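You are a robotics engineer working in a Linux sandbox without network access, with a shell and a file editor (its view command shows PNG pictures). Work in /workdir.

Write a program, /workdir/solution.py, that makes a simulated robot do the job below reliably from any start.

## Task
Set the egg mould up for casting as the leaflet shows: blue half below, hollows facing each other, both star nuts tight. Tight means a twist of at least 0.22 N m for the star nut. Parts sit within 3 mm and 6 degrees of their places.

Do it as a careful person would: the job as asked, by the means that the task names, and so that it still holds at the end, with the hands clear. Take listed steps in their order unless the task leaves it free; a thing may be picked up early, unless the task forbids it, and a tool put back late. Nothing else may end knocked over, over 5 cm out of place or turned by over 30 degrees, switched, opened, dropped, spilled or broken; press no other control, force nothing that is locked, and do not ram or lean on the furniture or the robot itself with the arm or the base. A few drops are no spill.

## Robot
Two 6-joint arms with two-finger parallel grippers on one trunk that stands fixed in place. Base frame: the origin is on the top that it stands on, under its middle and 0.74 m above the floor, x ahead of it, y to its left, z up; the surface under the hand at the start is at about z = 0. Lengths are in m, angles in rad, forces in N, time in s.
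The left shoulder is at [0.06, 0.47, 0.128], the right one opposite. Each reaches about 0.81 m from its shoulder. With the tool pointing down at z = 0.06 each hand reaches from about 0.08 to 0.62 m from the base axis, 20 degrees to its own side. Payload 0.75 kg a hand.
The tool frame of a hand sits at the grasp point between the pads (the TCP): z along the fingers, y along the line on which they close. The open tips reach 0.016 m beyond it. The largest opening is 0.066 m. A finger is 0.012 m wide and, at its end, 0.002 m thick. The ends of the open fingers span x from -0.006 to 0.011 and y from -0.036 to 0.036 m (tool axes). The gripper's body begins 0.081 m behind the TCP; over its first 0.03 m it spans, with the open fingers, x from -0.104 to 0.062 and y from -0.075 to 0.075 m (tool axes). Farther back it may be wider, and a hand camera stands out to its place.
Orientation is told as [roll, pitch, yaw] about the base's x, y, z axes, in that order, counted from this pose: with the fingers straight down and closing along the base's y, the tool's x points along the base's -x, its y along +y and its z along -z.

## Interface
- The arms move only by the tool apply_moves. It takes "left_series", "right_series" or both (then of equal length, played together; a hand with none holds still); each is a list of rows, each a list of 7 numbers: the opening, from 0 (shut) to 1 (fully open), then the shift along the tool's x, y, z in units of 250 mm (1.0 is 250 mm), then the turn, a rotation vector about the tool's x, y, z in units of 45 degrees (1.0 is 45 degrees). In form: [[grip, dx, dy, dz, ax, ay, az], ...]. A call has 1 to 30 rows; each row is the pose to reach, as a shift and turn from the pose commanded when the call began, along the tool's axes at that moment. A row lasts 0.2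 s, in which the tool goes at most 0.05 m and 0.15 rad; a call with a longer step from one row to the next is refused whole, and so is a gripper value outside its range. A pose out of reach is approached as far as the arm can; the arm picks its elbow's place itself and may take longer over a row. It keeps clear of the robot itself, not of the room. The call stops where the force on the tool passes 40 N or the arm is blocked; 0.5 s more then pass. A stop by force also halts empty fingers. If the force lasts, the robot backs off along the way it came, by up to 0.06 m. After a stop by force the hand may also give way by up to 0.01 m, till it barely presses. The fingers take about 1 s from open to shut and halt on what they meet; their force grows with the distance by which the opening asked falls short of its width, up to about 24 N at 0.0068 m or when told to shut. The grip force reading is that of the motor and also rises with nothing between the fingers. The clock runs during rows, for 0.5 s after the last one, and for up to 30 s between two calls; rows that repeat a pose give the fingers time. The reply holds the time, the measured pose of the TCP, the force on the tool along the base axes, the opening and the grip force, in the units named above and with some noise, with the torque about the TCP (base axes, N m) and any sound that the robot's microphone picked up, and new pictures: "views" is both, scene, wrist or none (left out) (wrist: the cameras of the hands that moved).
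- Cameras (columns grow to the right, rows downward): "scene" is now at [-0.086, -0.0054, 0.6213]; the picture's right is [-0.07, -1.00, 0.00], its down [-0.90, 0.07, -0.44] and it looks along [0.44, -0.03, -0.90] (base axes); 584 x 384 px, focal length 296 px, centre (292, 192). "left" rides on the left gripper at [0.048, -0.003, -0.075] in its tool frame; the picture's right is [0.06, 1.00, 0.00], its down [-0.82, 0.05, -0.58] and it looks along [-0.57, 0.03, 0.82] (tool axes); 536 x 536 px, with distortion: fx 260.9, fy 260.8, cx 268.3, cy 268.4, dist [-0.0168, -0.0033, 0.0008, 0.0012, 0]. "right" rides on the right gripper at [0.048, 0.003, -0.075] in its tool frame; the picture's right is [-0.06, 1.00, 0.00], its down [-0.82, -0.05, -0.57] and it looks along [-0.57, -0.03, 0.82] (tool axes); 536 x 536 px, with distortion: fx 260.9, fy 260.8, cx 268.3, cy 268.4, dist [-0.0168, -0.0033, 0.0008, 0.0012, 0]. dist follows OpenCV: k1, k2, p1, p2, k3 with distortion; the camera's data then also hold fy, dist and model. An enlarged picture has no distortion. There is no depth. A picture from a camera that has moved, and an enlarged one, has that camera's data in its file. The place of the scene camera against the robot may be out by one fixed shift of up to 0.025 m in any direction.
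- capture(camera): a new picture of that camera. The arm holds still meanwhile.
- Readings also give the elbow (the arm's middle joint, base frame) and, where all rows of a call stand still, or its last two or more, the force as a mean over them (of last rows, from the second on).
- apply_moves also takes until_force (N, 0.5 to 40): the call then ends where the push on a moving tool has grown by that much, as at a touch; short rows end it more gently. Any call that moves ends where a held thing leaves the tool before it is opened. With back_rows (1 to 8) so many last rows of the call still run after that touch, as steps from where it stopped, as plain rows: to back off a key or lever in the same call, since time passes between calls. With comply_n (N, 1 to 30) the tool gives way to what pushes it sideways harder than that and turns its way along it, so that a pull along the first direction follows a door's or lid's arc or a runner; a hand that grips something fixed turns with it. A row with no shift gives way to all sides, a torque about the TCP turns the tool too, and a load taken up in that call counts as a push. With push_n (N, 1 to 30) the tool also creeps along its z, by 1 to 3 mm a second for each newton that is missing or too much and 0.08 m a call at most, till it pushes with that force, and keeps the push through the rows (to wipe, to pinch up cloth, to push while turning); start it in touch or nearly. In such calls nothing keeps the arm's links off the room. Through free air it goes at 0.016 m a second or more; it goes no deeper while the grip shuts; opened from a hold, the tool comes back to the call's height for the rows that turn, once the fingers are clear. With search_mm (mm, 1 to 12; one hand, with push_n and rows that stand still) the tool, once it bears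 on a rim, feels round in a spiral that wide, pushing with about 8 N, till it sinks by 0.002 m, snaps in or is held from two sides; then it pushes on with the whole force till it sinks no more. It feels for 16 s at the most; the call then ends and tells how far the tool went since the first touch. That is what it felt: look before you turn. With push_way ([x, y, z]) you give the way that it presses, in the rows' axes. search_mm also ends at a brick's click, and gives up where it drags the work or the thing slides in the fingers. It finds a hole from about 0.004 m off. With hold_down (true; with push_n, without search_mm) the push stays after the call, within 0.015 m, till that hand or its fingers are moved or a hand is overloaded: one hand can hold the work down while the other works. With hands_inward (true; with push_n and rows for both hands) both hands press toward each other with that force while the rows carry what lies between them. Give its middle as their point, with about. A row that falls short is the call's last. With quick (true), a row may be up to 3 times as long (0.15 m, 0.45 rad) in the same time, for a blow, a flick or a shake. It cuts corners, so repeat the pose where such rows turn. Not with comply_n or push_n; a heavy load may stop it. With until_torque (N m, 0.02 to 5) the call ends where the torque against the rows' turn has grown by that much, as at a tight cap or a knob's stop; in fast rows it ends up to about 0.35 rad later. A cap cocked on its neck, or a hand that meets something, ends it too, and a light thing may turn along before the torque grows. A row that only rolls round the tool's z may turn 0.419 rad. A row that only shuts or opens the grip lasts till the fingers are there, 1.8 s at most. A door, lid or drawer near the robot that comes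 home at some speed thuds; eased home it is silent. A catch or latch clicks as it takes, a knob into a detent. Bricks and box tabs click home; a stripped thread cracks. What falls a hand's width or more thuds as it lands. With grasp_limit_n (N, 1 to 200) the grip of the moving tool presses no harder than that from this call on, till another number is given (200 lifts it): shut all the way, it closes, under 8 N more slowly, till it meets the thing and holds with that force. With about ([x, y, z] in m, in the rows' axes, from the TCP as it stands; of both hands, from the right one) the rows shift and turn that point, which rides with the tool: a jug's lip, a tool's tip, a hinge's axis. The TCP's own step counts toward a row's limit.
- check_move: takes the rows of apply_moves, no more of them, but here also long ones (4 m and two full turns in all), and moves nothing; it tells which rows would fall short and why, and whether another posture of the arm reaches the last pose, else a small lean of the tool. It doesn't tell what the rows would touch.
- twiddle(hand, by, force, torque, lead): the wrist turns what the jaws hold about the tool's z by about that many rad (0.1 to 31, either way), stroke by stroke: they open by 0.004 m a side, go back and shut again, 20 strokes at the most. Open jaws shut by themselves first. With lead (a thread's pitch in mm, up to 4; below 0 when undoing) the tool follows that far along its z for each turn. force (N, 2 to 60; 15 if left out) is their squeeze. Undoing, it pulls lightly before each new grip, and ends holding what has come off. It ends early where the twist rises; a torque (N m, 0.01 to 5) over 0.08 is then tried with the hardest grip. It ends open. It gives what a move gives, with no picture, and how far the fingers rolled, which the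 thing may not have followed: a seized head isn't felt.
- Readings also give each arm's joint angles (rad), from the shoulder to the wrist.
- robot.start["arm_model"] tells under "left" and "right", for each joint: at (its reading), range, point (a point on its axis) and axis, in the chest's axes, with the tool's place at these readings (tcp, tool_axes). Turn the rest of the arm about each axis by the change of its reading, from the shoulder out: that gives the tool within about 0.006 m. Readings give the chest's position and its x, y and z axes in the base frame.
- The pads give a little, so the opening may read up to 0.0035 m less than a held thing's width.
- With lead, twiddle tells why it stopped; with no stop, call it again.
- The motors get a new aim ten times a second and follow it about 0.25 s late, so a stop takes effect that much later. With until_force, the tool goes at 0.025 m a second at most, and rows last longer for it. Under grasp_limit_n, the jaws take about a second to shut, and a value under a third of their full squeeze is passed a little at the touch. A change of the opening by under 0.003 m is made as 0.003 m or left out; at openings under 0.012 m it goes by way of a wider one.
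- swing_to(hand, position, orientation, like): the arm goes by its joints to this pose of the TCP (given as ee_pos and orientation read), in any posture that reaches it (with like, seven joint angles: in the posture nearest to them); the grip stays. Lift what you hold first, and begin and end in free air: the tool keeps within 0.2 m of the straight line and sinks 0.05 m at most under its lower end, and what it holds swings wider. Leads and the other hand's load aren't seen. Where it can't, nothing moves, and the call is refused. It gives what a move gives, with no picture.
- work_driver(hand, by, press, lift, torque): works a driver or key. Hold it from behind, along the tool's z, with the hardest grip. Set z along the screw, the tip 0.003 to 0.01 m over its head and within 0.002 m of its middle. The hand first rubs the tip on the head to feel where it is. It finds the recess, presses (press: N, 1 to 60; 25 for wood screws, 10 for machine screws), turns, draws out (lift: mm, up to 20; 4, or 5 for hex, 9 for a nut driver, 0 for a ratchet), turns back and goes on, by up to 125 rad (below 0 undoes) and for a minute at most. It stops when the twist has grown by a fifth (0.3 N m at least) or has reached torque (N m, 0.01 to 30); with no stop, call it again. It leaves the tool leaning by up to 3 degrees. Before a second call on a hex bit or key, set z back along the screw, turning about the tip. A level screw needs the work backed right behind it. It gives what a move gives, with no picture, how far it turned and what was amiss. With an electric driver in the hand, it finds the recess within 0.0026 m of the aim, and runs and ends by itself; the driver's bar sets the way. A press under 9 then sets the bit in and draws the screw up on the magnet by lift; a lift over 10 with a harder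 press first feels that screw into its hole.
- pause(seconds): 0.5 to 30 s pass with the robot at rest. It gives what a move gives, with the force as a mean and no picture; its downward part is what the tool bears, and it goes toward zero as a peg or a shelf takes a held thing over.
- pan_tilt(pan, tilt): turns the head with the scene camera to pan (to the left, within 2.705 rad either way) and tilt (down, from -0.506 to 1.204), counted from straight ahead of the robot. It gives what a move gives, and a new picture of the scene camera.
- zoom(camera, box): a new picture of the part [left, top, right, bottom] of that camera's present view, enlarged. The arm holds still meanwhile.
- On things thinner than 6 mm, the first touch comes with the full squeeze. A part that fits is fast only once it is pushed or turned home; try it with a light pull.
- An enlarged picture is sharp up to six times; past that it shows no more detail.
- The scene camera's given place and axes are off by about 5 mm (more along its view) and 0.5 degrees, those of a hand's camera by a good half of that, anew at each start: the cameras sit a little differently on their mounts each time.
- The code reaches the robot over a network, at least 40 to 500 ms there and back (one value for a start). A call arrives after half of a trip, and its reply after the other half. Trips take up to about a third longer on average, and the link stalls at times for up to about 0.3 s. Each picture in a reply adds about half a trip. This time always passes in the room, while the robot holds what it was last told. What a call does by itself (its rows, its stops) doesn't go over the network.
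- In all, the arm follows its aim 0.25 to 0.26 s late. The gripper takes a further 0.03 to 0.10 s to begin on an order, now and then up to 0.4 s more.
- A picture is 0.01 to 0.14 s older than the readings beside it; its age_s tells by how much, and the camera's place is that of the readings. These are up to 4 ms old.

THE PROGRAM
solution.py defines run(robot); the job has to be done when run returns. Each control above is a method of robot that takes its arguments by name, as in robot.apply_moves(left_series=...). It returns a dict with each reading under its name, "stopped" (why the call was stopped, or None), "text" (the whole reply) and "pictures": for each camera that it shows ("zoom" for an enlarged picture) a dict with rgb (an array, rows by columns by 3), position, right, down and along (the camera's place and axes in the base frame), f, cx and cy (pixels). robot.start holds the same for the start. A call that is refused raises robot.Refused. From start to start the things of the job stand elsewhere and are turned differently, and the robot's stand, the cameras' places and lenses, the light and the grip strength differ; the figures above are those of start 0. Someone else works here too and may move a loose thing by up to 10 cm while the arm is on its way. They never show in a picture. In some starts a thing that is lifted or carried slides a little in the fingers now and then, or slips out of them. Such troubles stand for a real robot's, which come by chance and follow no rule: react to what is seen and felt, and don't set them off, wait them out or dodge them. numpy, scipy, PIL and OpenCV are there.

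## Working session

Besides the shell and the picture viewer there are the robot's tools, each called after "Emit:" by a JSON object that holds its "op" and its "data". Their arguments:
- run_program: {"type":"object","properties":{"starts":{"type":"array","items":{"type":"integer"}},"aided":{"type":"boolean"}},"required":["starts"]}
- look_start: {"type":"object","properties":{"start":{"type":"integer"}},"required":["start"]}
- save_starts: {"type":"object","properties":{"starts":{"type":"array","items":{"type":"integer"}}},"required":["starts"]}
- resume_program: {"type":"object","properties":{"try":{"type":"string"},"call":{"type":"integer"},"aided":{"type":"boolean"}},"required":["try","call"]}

Start 0 reads:
clock: 0.0
left_ee_pos: [0.2877, 0.0191, 0.2142]
left_orientation: [0.016, 0.009, -0.005]
left_contact_force: [0.2, -0.3, 0.8]
left_moment: [-0.04, 0.02, 0.01]
left_opening: 0.0659
left_grip_force: 0.0
left_joint angles: [1.103, 0.593, 0.0, 0.738, 0.002, 1.827, 1.098]
left_elbow: [0.1579, 0.276, 0.3429]
right_ee_pos: [0.3074, -0.2835, 0.3245]
right_orientation: [-0.009, 0.01, 0.002]
right_contact_force: [0.0, 0.2, -0.7]
right_moment: [-0.01, -0.01, 0.01]
right_opening: 0.0659
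right_grip_force: 0.0
right_joint angles: [0.646, -0.108, 0.0, 1.368, 0.0, 1.895, 0.642]
right_elbow: [0.082, -0.4541, 0.4331]
chest position: [-0.0002, 0.0, 0.1281]
chest axes: [[1.0, 0.0, 0.0], [0.0, 1.0, 0.0], [0.0, 0.0, 1.0]]
head pan, tilt: [-0.073, 1.119]
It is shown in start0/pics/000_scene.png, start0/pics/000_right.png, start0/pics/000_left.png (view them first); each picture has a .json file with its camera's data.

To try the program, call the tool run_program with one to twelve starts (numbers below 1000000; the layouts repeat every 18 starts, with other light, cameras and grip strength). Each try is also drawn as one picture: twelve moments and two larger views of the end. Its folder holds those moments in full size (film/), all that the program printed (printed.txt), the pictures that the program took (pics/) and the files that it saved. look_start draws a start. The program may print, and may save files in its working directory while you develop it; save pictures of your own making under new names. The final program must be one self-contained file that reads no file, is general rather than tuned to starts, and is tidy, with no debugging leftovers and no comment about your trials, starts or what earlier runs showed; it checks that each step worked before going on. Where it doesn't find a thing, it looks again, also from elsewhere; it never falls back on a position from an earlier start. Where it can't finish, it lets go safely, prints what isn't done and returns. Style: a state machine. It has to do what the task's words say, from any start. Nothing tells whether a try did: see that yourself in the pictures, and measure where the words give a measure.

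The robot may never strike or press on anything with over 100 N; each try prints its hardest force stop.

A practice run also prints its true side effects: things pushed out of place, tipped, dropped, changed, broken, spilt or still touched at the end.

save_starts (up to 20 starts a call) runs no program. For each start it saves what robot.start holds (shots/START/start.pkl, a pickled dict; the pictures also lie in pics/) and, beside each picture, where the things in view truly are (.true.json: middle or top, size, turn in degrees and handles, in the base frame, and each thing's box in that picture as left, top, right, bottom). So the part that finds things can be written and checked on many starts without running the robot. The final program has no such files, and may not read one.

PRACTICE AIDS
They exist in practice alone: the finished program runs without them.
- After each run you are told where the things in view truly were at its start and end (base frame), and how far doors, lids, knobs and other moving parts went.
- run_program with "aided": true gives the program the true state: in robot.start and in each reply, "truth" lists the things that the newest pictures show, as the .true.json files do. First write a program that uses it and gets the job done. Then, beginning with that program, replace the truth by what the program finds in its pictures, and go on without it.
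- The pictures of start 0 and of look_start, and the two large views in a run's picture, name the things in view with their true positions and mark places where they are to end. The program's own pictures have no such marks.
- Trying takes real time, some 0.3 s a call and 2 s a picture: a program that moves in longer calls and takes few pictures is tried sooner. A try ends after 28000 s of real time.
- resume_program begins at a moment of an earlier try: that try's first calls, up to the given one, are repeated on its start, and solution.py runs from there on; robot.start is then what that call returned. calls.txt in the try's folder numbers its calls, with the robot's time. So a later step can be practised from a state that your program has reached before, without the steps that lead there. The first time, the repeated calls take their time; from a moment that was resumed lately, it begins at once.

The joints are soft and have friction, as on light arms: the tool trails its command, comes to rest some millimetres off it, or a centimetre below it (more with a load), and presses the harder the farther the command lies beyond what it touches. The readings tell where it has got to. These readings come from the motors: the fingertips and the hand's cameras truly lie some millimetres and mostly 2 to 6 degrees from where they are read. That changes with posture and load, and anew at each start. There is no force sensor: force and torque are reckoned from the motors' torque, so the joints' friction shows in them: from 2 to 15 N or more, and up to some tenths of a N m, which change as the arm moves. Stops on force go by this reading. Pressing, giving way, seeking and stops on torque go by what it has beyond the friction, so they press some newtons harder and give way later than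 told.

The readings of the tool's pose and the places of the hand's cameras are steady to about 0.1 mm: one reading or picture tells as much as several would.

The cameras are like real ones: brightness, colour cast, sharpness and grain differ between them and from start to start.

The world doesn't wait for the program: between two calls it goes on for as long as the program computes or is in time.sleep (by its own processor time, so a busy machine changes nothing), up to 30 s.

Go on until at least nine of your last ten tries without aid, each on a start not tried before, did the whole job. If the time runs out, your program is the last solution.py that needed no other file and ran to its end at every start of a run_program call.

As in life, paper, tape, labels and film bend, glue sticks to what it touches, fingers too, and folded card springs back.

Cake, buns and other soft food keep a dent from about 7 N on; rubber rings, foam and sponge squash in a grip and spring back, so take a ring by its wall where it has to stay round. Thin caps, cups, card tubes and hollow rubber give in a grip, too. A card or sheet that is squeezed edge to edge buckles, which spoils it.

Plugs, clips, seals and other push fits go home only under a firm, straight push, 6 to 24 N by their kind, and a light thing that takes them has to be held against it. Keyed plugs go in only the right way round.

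```bash
cd /workdir; ls -laR . | head -50; for f in start0/pics/*.json; do echo $f; cat $f; echo; done; nproc; free -g; python3 -c "import cv2, scipy, numpy; print(cv2.__version__, scipy.__version__, numpy.__version__)"; python3 --version
```

```text
.:
total 16
drwxr-xr-x  4 agent agent 4096 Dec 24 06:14 .
drwxr-xr-x 22 root  root  4096 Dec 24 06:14 ..
drwxr-xr-x  2 agent agent 4096 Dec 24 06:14 pics
drwxr-xr-x  3 agent agent 4096 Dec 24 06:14 start0

./pics:
total 8
drwxr-xr-x 2 agent agent 4096 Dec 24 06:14 .
drwxr-xr-x 4 agent agent 4096 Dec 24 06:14 ..

./start0:
total 12
drwxr-xr-x 3 agent agent 4096 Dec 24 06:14 .
drwxr-xr-x 4 agent agent 4096 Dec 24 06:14 ..
drwxr-xr-x 2 agent agent 4096 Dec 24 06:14 pics

./start0/pics:
total 1156
drwxr-xr-x 2 agent agent   4096 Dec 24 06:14 .
drwxr-xr-x 3 agent agent   4096 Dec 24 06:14 ..
-rw-r--r-- 1 agent agent    276 Jan  1  1970 000_left.json
-rw-r--r-- 1 agent agent 396068 Jan  1  1970 000_left.png
-rw-r--r-- 1 agent agent    280 Jan  1  1970 000_right.json
-rw-r--r-- 1 agent agent 437506 Jan  1  1970 000_right.png
-rw-r--r-- 1 agent agent    199 Jan  1  1970 000_scene.json
-rw-r--r-- 1 agent agent 324393 Jan  1  1970 000_scene.png
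start0/pics/000_left.json
{"position": [0.2406, 0.0159, 0.2891], "right": [-0.0565, 0.9983, 0.0164], "down": [0.822, 0.0373, 0.5683], "along": [0.5667, 0.0456, -0.8227], "f": 260.9, "cx": 268.3, "cy": 268.4, "fy": 260.8, "dist": [-0.0168, -0.0033, 0.0008, 0.0012, 0], "model": "radial", "age_s": 0.093}
start0/pics/000_right.json
{"position": [0.2611, -0.2809, 0.4009], "right": [0.0565, 0.9984, -0.0077], "down": [0.8236, -0.0422, 0.5656], "along": [0.5644, -0.0384, -0.8246], "f": 260.9, "cx": 268.3, "cy": 268.4, "fy": 260.8, "dist": [-0.0168, -0.0033, 0.0008, 0.0012, 0], "model": "radial", "age_s": 0.095}
start0/pics/000_scene.json
{"position": [-0.086, -0.0054, 0.6213], "right": [-0.0732, -0.9973, 0.0], "down": [-0.8972, 0.0659, -0.4366], "along": [0.4354, -0.032, -0.8996], "f": 295.6, "cx": 292.0, "cy": 192.0, "age_s": 0.092}
2
               total        used        free      shared  buff/cache   available
Mem:               3           0           3           0           0           3
Swap:              0           0           0
4.12.0 1.16.1 2.3.5
Python 3.13.15
```

View /workdir/start0/pics/000_scene.png

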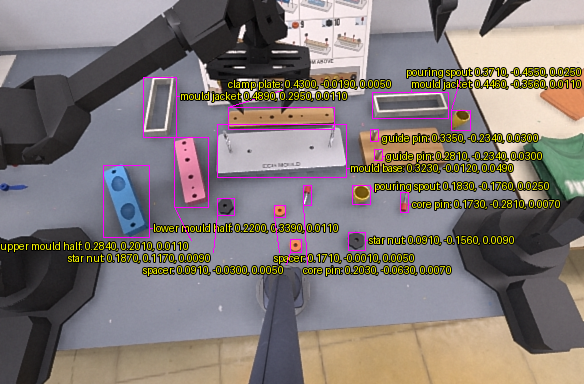

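View /workdir/start0/pics/000_right.png

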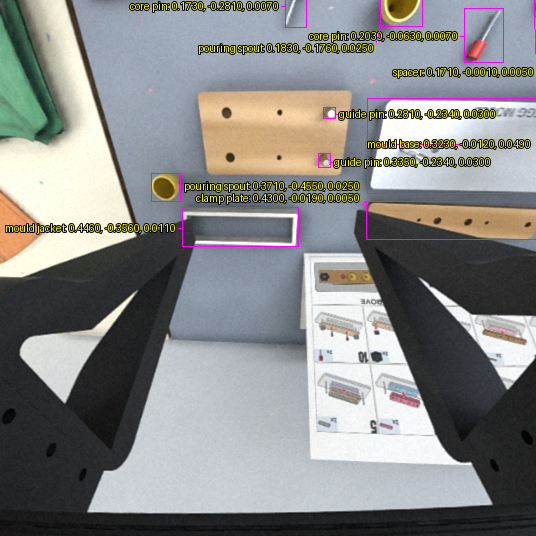

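View /workdir/start0/pics/000_left.png

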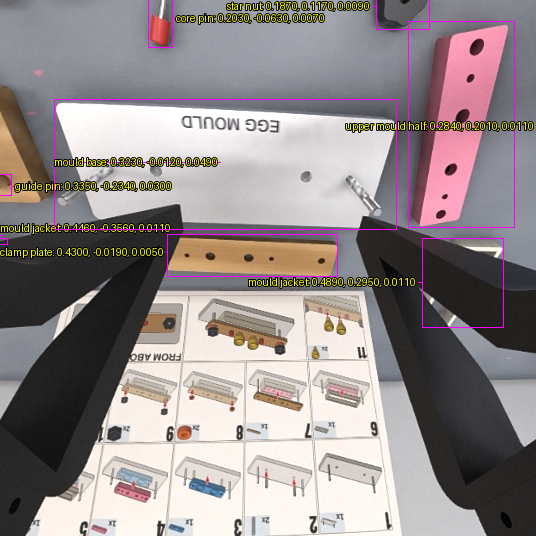

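Emit:
{"op": "save_starts", "data": {"starts": [0,1,2,3,4,5,6,7,8,9,10,11,12,13,14,15,16,17]}}

```text
shots/0: start.pkl, pics/000_scene.true.json, pics/000_right.true.json, pics/000_left.true.json
shots/1: start.pkl, pics/000_scene.true.json, pics/000_right.true.json, pics/000_left.true.json
shots/2: start.pkl, pics/000_scene.true.json, pics/000_right.true.json, pics/000_left.true.json
shots/3: start.pkl, pics/000_scene.true.json, pics/000_right.true.json, pics/000_left.true.json
shots/4: start.pkl, pics/000_scene.true.json, pics/000_right.true.json, pics/000_left.true.json
shots/5: start.pkl, pics/000_scene.true.json, pics/000_right.true.json, pics/000_left.true.json
shots/6: start.pkl, pics/000_scene.true.json, pics/000_right.true.json, pics/000_left.true.json
shots/7: start.pkl, pics/000_scene.true.json, pics/000_right.true.json, pics/000_left.true.json
shots/8: start.pkl, pics/000_scene.true.json, pics/000_right.true.json, pics/000_left.true.json
shots/9: start.pkl, pics/000_scene.true.json, pics/000_right.true.json, pics/000_left.true.json
shots/10: start.pkl, pics/000_scene.true.json, pics/000_right.true.json, pics/000_left.true.json
shots/11: start.pkl, pics/000_scene.true.json, pics/000_right.true.json, pics/000_left.true.json
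shots/12: start.pkl, pics/000_scene.true.json, pics/000_right.true.json, pics/000_left.true.json
shots/13: start.pkl, pics/000_scene.true.json, pics/000_right.true.json, pics/000_left.true.json
shots/14: start.pkl, pics/000_scene.true.json, pics/000_right.true.json, pics/000_left.true.json
shots/15: start.pkl, pics/000_scene.true.json, pics/000_right.true.json, pics/000_left.true.json
shots/16: start.pkl, pics/000_scene.true.json, pics/000_right.true.json, pics/000_left.true.json
shots/17: start.pkl, pics/000_scene.true.json, pics/000_right.true.json, pics/000_left.true.json
```

```bash
cd /workdir; cat > solution.py <<'EOF'
import numpy as np, pickle
from PIL import Image
def run(robot):
    s = robot.start
    for k,v in s.items():
        if k!='pictures': print(k, v)
    r = robot.zoom(camera='left', box=[40,280,400,536]); print(r['text'])
    for box in ([200,420,400,536],[40,420,240,536],[220,340,400,450],[80,340,260,450],[160,280,400,380],[40,280,240,380]):
        r = robot.zoom(camera='left', box=box)
    r = robot.pan_tilt(pan=0.0, tilt=0.7); print(r['text'])
    print({k:(v if k!='rgb' else v.shape) for k,v in r['pictures']['scene'].items()})
EOF
```

```text
(no output)
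```

Emit:
{"op": "run_program", "data": {"starts": [0], "aided": true}}

```text
start 0: the program ran to its end; ended at 2 s after 8 calls; force stops 0; side effects: none; picture: runs/002_start0/film.png
truly, at the start (base frame, m): lower mould half middle [0.22, 0.339, 0.011], turned -154.0 degrees; upper mould half middle [0.284, 0.201, 0.011], turned 14.0 degrees; clamp plate middle [0.43, -0.019, 0.005], turned -91.0 degrees; guide pin middle [0.281, -0.234, 0.03], turned -90.0 degrees; mould jacket middle [0.489, 0.295, 0.011], turned 0.0 degrees; spacer middle [0.171, -0.001, 0.005], turned -167.0 degrees; core pin middle [0.203, -0.063, 0.007], turned 72.0 degrees; pouring spout middle [0.183, -0.176, 0.025], turned -179.0 degrees; guide pin middle [0.335, -0.234, 0.03], turned -90.0 degrees; mould jacket middle [0.446, -0.356, 0.011], turned 90.0 degrees; spacer middle [0.091, -0.03, 0.005], turned 174.0 degrees; core pin middle [0.173, -0.281, 0.007], turned -112.0 degrees; pouring spout middle [0.371, -0.455, 0.025], turned 31.0 degrees; star nut middle [0.187, 0.117, 0.009], turned 19.0 degrees; star nut middle [0.091, -0.156, 0.009], turned -68.0 degrees; mould base middle [0.323, -0.012, 0.049], turned -90.0 degrees
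truly, at the end (base frame, m): lower mould half middle [0.22, 0.339, 0.011], turned -154.0 degrees; upper mould half middle [0.284, 0.201, 0.011], turned 14.0 degrees; clamp plate middle [0.43, -0.019, 0.005], turned -91.0 degrees; guide pin middle [0.281, -0.234, 0.03], turned -90.0 degrees; mould jacket middle [0.489, 0.295, 0.011], turned 0.0 degrees; spacer middle [0.171, -0.001, 0.005], turned -167.0 degrees; core pin middle [0.203, -0.063, 0.007], turned 72.0 degrees; pouring spout middle [0.183, -0.176, 0.025], turned -179.0 degrees; guide pin middle [0.335, -0.234, 0.03], turned -90.0 degrees; mould jacket middle [0.446, -0.356, 0.011], turned 90.0 degrees; core pin middle [0.173, -0.281, 0.007], turned -112.0 degrees; pouring spout middle [0.371, -0.455, 0.025], turned 31.0 degrees; star nut middle [0.187, 0.117, 0.009], turned 19.0 degrees; mould base middle [0.323, -0.012, 0.049], turned -90.0 degrees; pin block middle [0.308, -0.302, 0.012], turned -90.0 degrees; leaflet middle [0.589, -0.035, 0.133], turned -89.0 degrees
': [[-3.05433, 3.05433], [-1.81514, 1.22173], [0.0, 0.0], [0.03491, 3.10669], [-3.05433, 3.05433], [-1.8326, 2.19911], [-3.05433, 3.05433]], 'point': [[0.06, 0.47, -0.048], [0.06, 0.47, 0.0], [0.06, 0.47, 0.0], [0.158, 0.2761, 0.2153], [0.2457, 0.1027, 0.2625], [0.2896, 0.0159, 0.2861], [0.2886, 0.0175, 0.1813]], 'axis': [[0.0, 0.0, -1.0], [0.8924, 0.4512, 0.0], [0.0, 0.0, 0.0], [0.8924, 0.4512, 0.0], [-0.4385, 0.8673, -0.2358], [0.8926, 0.4509, -0.0012], [0.009, -0.0152, 0.9998]], 'slides': [False, False, False, False, False, False, False], 'tcp': [0.2878, 0.019, 0.0863], 'tool_axes': [[-1.0, 0.0045, 0.0083], [0.0047, 0.9999, 0.0151], [-0.0082, 0.0152, -0.9999]]}, 'right': {'at': [0.6456, -0.10769, 0.0, 1.36816, 0.0007, 1.89525, 0.64298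], 'range': [[-3.05433, 3.05433], [-1.81514, 1.22173], [0.0, 0.0], [0.03491, 3.10669], [-3.05433, 3.05433], [-1.8326, 2.19911], [-3.05433, 3.05433]], 'point': [[0.06, -0.47, -0.048], [0.06, -0.47, 0.0], [0.06, -0.47, 0.0], [0.0815, -0.4538, 0.3047], [0.2337, -0.3392, 0.3658], [0.3097, -0.2819, 0.3963], [0.3085, -0.2827, 0.2916]], 'axis': [[0.0, 0.0, 1.0], [-0.6016, 0.7988, 0.0], [0.0, 0.0, 0.0], [-0.6016, 0.7988, 0.0], [0.7606, 0.5729, 0.3053], [-0.6018, 0.7986, 0.0007], [-0.0118, -0.008, -0.9999]], 'slides': [False, False, False, False, False, False, False], 'tcp': [0.3075, -0.2835, 0.1966], 'tool_axes': [[-0.9999, -0.0019, 0.011], [-0.002, 1.0, -0.008], [-0.011, -0.008, -0.9999]]}}
1.43 times; it has an f, cx and cy of its own
clock: 2.4
left_ee_pos: [0.2875, 0.0196, 0.2152]
left_orientation: [0.018, 0.009, -0.005]
left_contact_force: [-2.5, 4.8, -1.6]
left_moment: [-0.04, -0.04, 0.0]
left_opening: 0.0659
left_grip_force: 0.0
left_joint angles: [1.103, 0.593, 0.0, 0.735, 0.002, 1.831, 1.098]
left_elbow: [0.1579, 0.276, 0.3429]
right_ee_pos: [0.3072, -0.2836, 0.3246]
right_orientation: [-0.009, 0.012, 0.002]
right_contact_force: [-0.6, 0.1, -1.0]
right_moment: [0.06, -0.11, -0.03]
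right_opening: 0.0659
right_grip_force: 0.0
right_joint angles: [0.646, -0.108, 0.0, 1.368, 0.0, 1.897, 0.642]
right_elbow: [0.082, -0.4541, 0.4331]
chest position: [-0.0002, 0.0, 0.1281]
chest axes: [[1.0, 0.0, 0.0], [0.0, 1.0, 0.0], [0.0, 0.0, 1.0]]
head pan, tilt: [-0.002, 0.698]
{'position': array([-5.320e-02, -2.000e-04,  6.599e-01]), 'right': array([-0.0016, -1.    ,  0.    ]), 'down': array([-0.6434,  0.001 , -0.7655]), 'along': array([ 0.7655, -0.0012, -0.6434]), 'f': 295.6, 'cx': 292.0, 'cy': 192.0, 'age_s': 0.096, 'rgb': (384, 584, 3)}
```

```bash
cd /workdir; ls -R runs | head -60; cat runs/002_start0/calls.txt; head -c 6000 runs/002_start0/printed.txt; echo; cat shots/0/pics/000_scene.true.json
```

```text
runs:
002_start0

runs/002_start0:
calls.txt
film
film.png
pics
printed.txt
solution.py

runs/002_start0/film:
00_0s.png
01_0s.png
02_0s.png
03_2s.png
04_2s.png
05_2s.png
06_2s.png
07_2s.png
08_2s.png
09_2s.png
10_2s.png
11_2s.png

runs/002_start0/pics:
000_left.json
000_left.png
000_right.json
000_right.png
000_scene.json
000_scene.png
001_zoom.json
001_zoom.png
002_zoom.json
002_zoom.png
003_zoom.json
003_zoom.png
004_zoom.json
004_zoom.png
005_zoom.json
005_zoom.png
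006_zoom.json
006_zoom.png
007_zoom.json
007_zoom.png
008_scene.json
008_scene.png
1 0.1 s zoom
2 0.2 s zoom
3 0.4 s zoom
4 0.5 s zoom
5 0.7 s zoom
6 0.8 s zoom
7 0.9 s zoom
8 2.4 s pan_tilt
stopped None
text clock: 0.0
left_ee_pos: [0.2877, 0.0191, 0.2142]
left_orientation: [0.016, 0.009, -0.005]
left_contact_force: [0.2, -0.3, 0.8]
left_moment: [-0.04, 0.02, 0.01]
left_opening: 0.0659
left_grip_force: 0.0
left_joint angles: [1.103, 0.593, 0.0, 0.738, 0.002, 1.827, 1.098]
left_elbow: [0.1579, 0.276, 0.3429]
right_ee_pos: [0.3074, -0.2835, 0.3245]
right_orientation: [-0.009, 0.01, 0.002]
right_contact_force: [0.0, 0.2, -0.7]
right_moment: [-0.01, -0.01, 0.01]
right_opening: 0.0659
right_grip_force: 0.0
right_joint angles: [0.646, -0.108, 0.0, 1.368, 0.0, 1.895, 0.642]
right_elbow: [0.082, -0.4541, 0.4331]
chest position: [-0.0002, 0.0, 0.1281]
chest axes: [[1.0, 0.0, 0.0], [0.0, 1.0, 0.0], [0.0, 0.0, 1.0]]
head pan, tilt: [-0.073, 1.119]
clock 0.0
left_ee_pos [0.2877, 0.0191, 0.2142]
left_orientation [0.016, 0.009, -0.005]
left_contact_force [0.2, -0.3, 0.8]
left_moment [-0.04, 0.02, 0.01]
left_opening 0.0659
left_grip_force 0.0
left_joint angles [1.103, 0.593, 0.0, 0.738, 0.002, 1.827, 1.098]
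left_elbow [0.1579, 0.276, 0.3429]
right_ee_pos [0.3074, -0.2835, 0.3245]
right_orientation [-0.009, 0.01, 0.002]
right_contact_force [0.0, 0.2, -0.7]
right_moment [-0.01, -0.01, 0.01]
right_opening 0.0659
right_grip_force 0.0
right_joint angles [0.646, -0.108, 0.0, 1.368, 0.0, 1.895, 0.642]
right_elbow [0.082, -0.4541, 0.4331]
chest position [-0.0002, 0.0, 0.1281]
chest axes [[1.0, 0.0, 0.0], [0.0, 1.0, 0.0], [0.0, 0.0, 1.0]]
head pan, tilt [-0.073, 1.119]
truth [{'name': 'lower mould half', 'centre': [0.22, 0.339, 0.011], 'size': [0.17, 0.044, 0.022], 'yaw': -154.0, 'tilt': 0, 'foot_top_z': [0.0, 0.022]}, {'name': 'upper mould half', 'centre': [0.284, 0.201, 0.011], 'size': [0.17, 0.044, 0.022], 'yaw': 14.0, 'tilt': 0, 'foot_top_z': [0.0, 0.022]}, {'name': 'clamp plate', 'centre': [0.43, -0.019, 0.005], 'size': [0.27, 0.05, 0.01], 'yaw': -91.0, 'tilt': 0, 'foot_top_z': [0.0, 0.01]}, {'name': 'guide pin', 'centre': [0.281, -0.234, 0.03], 'size': [0.01, 0.01, 0.052], 'yaw': -90.0, 'tilt': 0, 'foot_top_z': [0.004, 0.056]}, {'name': 'mould jacket', 'centre': [0.489, 0.295, 0.011], 'size': [0.183, 0.057, 0.021], 'yaw': 0.0, 'tilt': 0, 'foot_top_z': [0.0, 0.021]}, {'name': 'spacer', 'centre': [0.171, -0.001, 0.005], 'size': [0.024, 0.024, 0.009], 'yaw': -167.0, 'tilt': 0, 'foot_top_z': [0.0, 0.009]}, {'name': 'core pin', 'centre': [0.203, -0.063, 0.007], 'size': [0.014, 0.014, 0.046], 'yaw': 72.0, 'tilt': 90, 'foot_top_z': [0.0, 0.014]}, {'name': 'pouring spout', 'centre': [0.183, -0.176, 0.025], 'size': [0.034, 0.034, 0.05], 'yaw': -179.0, 'tilt': 0, 'foot_top_z': [0.0, 0.05]}, {'name': 'guide pin', 'centre': [0.335, -0.234, 0.03], 'size': [0.01, 0.01, 0.052], 'yaw': -90.0, 'tilt': 0, 'foot_top_z': [0.004, 0.056]}, {'name': 'mould jacket', 'centre': [0.446, -0.356, 0.011],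 'size': [0.183, 0.057, 0.021], 'yaw': 90.0, 'tilt': 0, 'foot_top_z': [0.0, 0.021]}, {'name': 'spacer', 'centre': [0.091, -0.03, 0.005], 'size': [0.024, 0.024, 0.009], 'yaw': 174.0, 'tilt': 0, 'foot_top_z': [0.0, 0.009]}, {'name': 'core pin', 'centre': [0.173, -0.281, 0.007], 'size': [0.014, 0.014, 0.046], 'yaw': -112.0, 'tilt': 90, 'foot_top_z': [0.0, 0.014]}, {'name': 'pouring spout', 'centre': [0.371, -0.455, 0.025], 'size': [0.034, 0.034, 0.05], 'yaw': 31.0, 'tilt': 0, 'foot_top_z': [0.0, 0.05]}, {'name': 'star nut', 'centre': [0.187, 0.117, 0.009], 'size': [0.035, 0.035, 0.017], 'yaw': 19.0, 'tilt': 0, 'foot_top_z': [0.0, 0.017]}, {'name': 'star nut', 'centre': [0.091, -0.156, 0.009], 'size': [0.035, 0.035, 0.017], 'yaw': -68.0, 'tilt': 0, 'foot_top_z': [0.0, 0.017]}, {'name': 'mould base', 'centre': [0.323, -0.012, 0.049], 'size': [0.3, 0.11, 0.098], 'yaw': -90.0, 'tilt': 0, 'foot_top_z': [0.0, 0.098]}]
arm_model {'left': {'at': [1.1027, 0.59411, 0.0, 0.73862, 0.00122, 1.82649, 1.09764], 'range': [[-3.05433, 3.05433], [-1.81514, 1.22173], [0.0, 0.0], [0.03491, 3.10669], [-3.05433, 3.05433], [-1.8326, 2.19911], [-3.05433, 3.05433]], 'point': [[0.06, 0.47, -0.048], [0.06, 0.47, 0.0], [0.06, 0.47, 0.0], [0.158, 0.2761, 0.2153], [0.2457, 0.1027, 0.2625], [0.2896, 0.0159, 0.2861], [0.2886, 0.0175, 0.1813]], 'axis': [[0.0, 0.0, -1.0], [0.8924, 0.4512, 0.0], [0.0, 0.0, 0.0], [0.8924, 0.4512, 0.0], [-0.4385, 0.8673, -0.2358], [0.8926, 0.4509, -0.0012], [0.009, -0.0152, 0.9998]], 'slides': [False, False, False, False, False, False, False], 'tcp': [0.2878, 0.019, 0.0863], 'tool_axes': [[-1.0, 0.0045, 0.0083], [0.0047, 0.9999, 0.0151], [-0.0082, 0.0152, -0.9999]]}, 'right': {'at': [0.6456, -0.10769, 0.0, 1.36816, 0.0007, 1.89525, 0.64298], 'range': [[-3.05433, 3.05433], [-1.81514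, 1.22173], [0.0, 0.0], [0.03491, 3.10669], [-3.05433, 3.05433], [-1.8326, 2.19911], [-3.05433, 3.05433]], 'point': [[0.06, -0.47, -0.048], [0.06, -0.47, 0.0], [0.06, -0.47, 0.0], [0.0815, -0.4538, 0.3047], [0.2337, -0.3392, 0.3658], [0.3097, -0.2819, 0.3963], [0.3085, -0.2827, 0.2916]], 'axis': [[0.0, 0.0, 1.0], [-0.6016, 0.7988, 0.0], [0.0, 0.0, 0.0], [-0.6016, 0.7988, 0.0], [0.7606, 0.5729, 0.3053], [-0.6018, 0.7986, 0.0007], [-0.0118, -0.008, -0.9999]], 'slides': [False, False, False, False, False, False, False], 'tcp': [0.3075, -0.2835, 0.1966], 'tool_axes': [[-0.9999, -0.0019, 0.011], [-0.002, 1.0, -0.008], [-0.011, -0.008, -0.9999]]}}
1.43 times; it has an f, cx and cy of its own
clock: 2.4
left_ee_pos: [0.2875, 0.0196, 0.2152]
left_orientation: [0.018, 0.009, -0.005]
left_contact_force: [-2.5, 4.8, -1.6]
left_moment: [-0.04, -0.04, 0.0]
left_opening: 0.0659
left_grip_force: 0.0
left_joint angles: [1.103, 0.593, 0.0, 0.735, 0.002, 1.831, 1.098]
left_elbow: [0.1579, 0.276, 0.3429]
right_ee_pos: [0.3072, -0.2836, 0.3246]
right_orientation: [-0.009, 0.012, 0.002]
right_contact_force: [-0.6, 0.1, -1.0]
right_moment: [0.06, -0.11, -0.03]
right_opening: 0.0659
right_grip_force: 0.0
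right_joint angles: [0.646, -0.108, 0.0, 1.368, 0.0, 1.897, 0.642]
right_elbow: [0.082, -0.4541, 0.4331]
chest position: [-0.0002, 0.0, 0.1281]
chest axes: [[1.0, 0.0, 0.0
{"time_s": 0.0, "things": [{"name": "lower mould half", "centre": [0.22, 0.339, 0.011], "size": [0.17, 0.044, 0.022], "yaw": -154.0, "tilt": 0, "foot_top_z": [0.0, 0.022], "box": [103, 165, 149, 237]}, {"name": "upper mould half", "centre": [0.284, 0.201, 0.011], "size": [0.17, 0.044, 0.022], "yaw": 14.0, "tilt": 0, "foot_top_z": [0.0, 0.022], "box": [174, 137, 208, 207]}, {"name": "clamp plate", "centre": [0.43, -0.019, 0.005], "size": [0.27, 0.05, 0.01], "yaw": -91.0, "tilt": 0, "foot_top_z": [0.0, 0.01], "box": [228, 107, 334, 129]}, {"name": "guide pin", "centre": [0.281, -0.234, 0.03], "size": [0.01, 0.01, 0.052], "yaw": -90.0, "tilt": 0, "foot_top_z": [0.004, 0.056], "box": [374, 149, 382, 160]}, {"name": "mould jacket", "centre": [0.489, 0.295, 0.011], "size": [0.183, 0.057, 0.021], "yaw": 0.0, "tilt": 0, "foot_top_z": [0.0, 0.021], "box": [143, 77, 176, 137]}, {"name": "spacer", "centre": [0.171, -0.001, 0.005], "size": [0.024, 0.024, 0.009], "yaw": -167.0, "tilt": 0, "foot_top_z": [0.0, 0.009], "box": [274, 205, 285, 217]}, {"name": "core pin", "centre": [0.203, -0.063, 0.007], "size": [0.014, 0.014, 0.046], "yaw": 72.0, "tilt": 90, "foot_top_z": [0.0, 0.014], "box": [303, 185, 311, 205]}, {"name": "pouring spout", "centre": [0.183, -0.176, 0.025], "size": [0.034, 0.034, 0.05], "yaw": -179.0, "tilt": 0, "foot_top_z": [0.0, 0.05], "box": [352, 185, 370, 204]}, {"name": "guide pin", "centre": [0.335, -0.234, 0.03], "size": [0.01, 0.01, 0.052], "yaw": -90.0, "tilt": 0, "foot_top_z": [0.004, 0.056], "box": [370, 129, 378, 141]}, {"name": "mould jacket", "centre": [0.446, -0.356, 0.011], "size": [0.183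, 0.057, 0.021], "yaw": 90.0, "tilt": 0, "foot_top_z": [0.0, 0.021], "box": [372, 92, 448, 118]}, {"name": "spacer", "centre": [0.091, -0.03, 0.005], "size": [0.024, 0.024, 0.009], "yaw": 174.0, "tilt": 0, "foot_top_z": [0.0, 0.009], "box": [290, 239, 301, 252]}, {"name": "core pin", "centre": [0.173, -0.281, 0.007], "size": [0.014, 0.014, 0.046], "yaw": -112.0, "tilt": 90, "foot_top_z": [0.0, 0.014], "box": [400, 192, 408, 212]}, {"name": "pouring spout", "centre": [0.371, -0.455, 0.025], "size": [0.034, 0.034, 0.05], "yaw": 31.0, "tilt": 0, "foot_top_z": [0.0, 0.05], "box": [451, 110, 470, 130]}, {"name": "star nut", "centre": [0.187, 0.117, 0.009], "size": [0.035, 0.035, 0.017], "yaw": 19.0, "tilt": 0, "foot_top_z": [0.0, 0.017], "box": [217, 198, 234, 215]}, {"name": "star nut", "centre": [0.091, -0.156, 0.009], "size": [0.035, 0.035, 0.017], "yaw": -68.0, "tilt": 0, "foot_top_z": [0.0, 0.017], "box": [348, 232, 365, 250]}, {"name": "mould base", "centre": [0.323, -0.012, 0.049], "size": [0.3, 0.11, 0.098], "yaw": -90.0, "tilt": 0, "foot_top_z": [0.0, 0.098], "box": [217, 124, 346, 177]}]}
```

View /workdir/runs/002_start0/film.png

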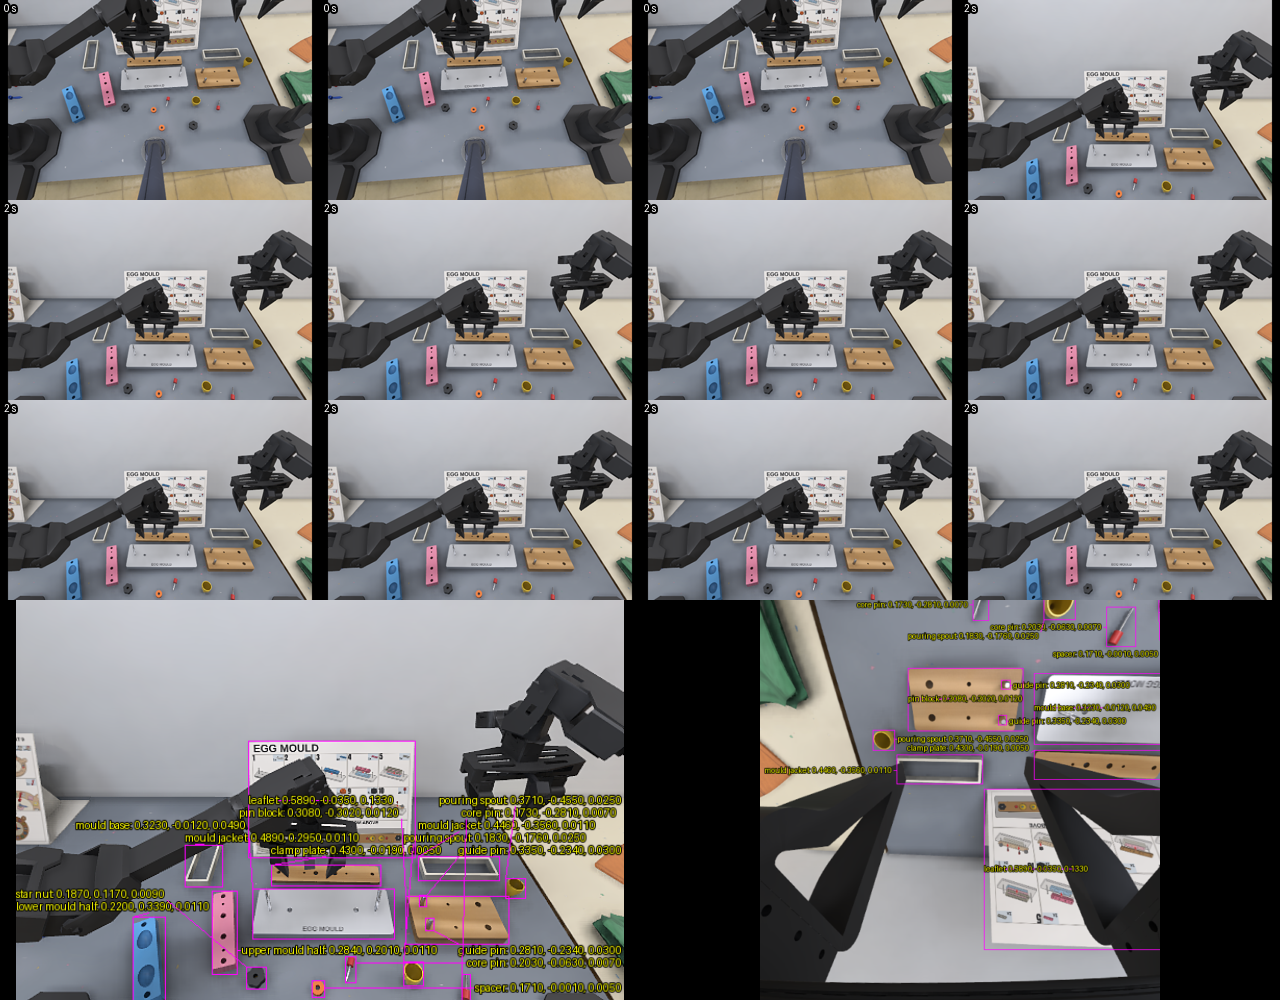

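```bash
cd /workdir; mkdir -p tmp; python3 -c "
from PIL import Image
import glob
ims=[Image.open(f'runs/002_start0/pics/00{i}_zoom.png').rotate(180) for i in range(1,8)]
print([i.size for i in ims])
W=Image.new('RGB',(1100,1100))
for k,i in enumerate([1,2,3,4,5,6]):
    W.paste(ims[i],((k%2)*550,(k//2)*360))
W.save('tmp/a.png')
"; cat runs/002_start0/pics/002_zoom.json
```

```text
[(536, 536), (536, 536), (536, 536), (536, 536), (536, 536), (536, 536), (536, 536)]
{"position": [0.2405, 0.016, 0.2891], "right": [-0.0565, 0.9982, 0.0171], "down": [0.8222, 0.0369, 0.568], "along": [0.5664, 0.0462, -0.8228], "f": 681.5, "cx": 183.6, "cy": -223.4, "age_s": 0.114}
```

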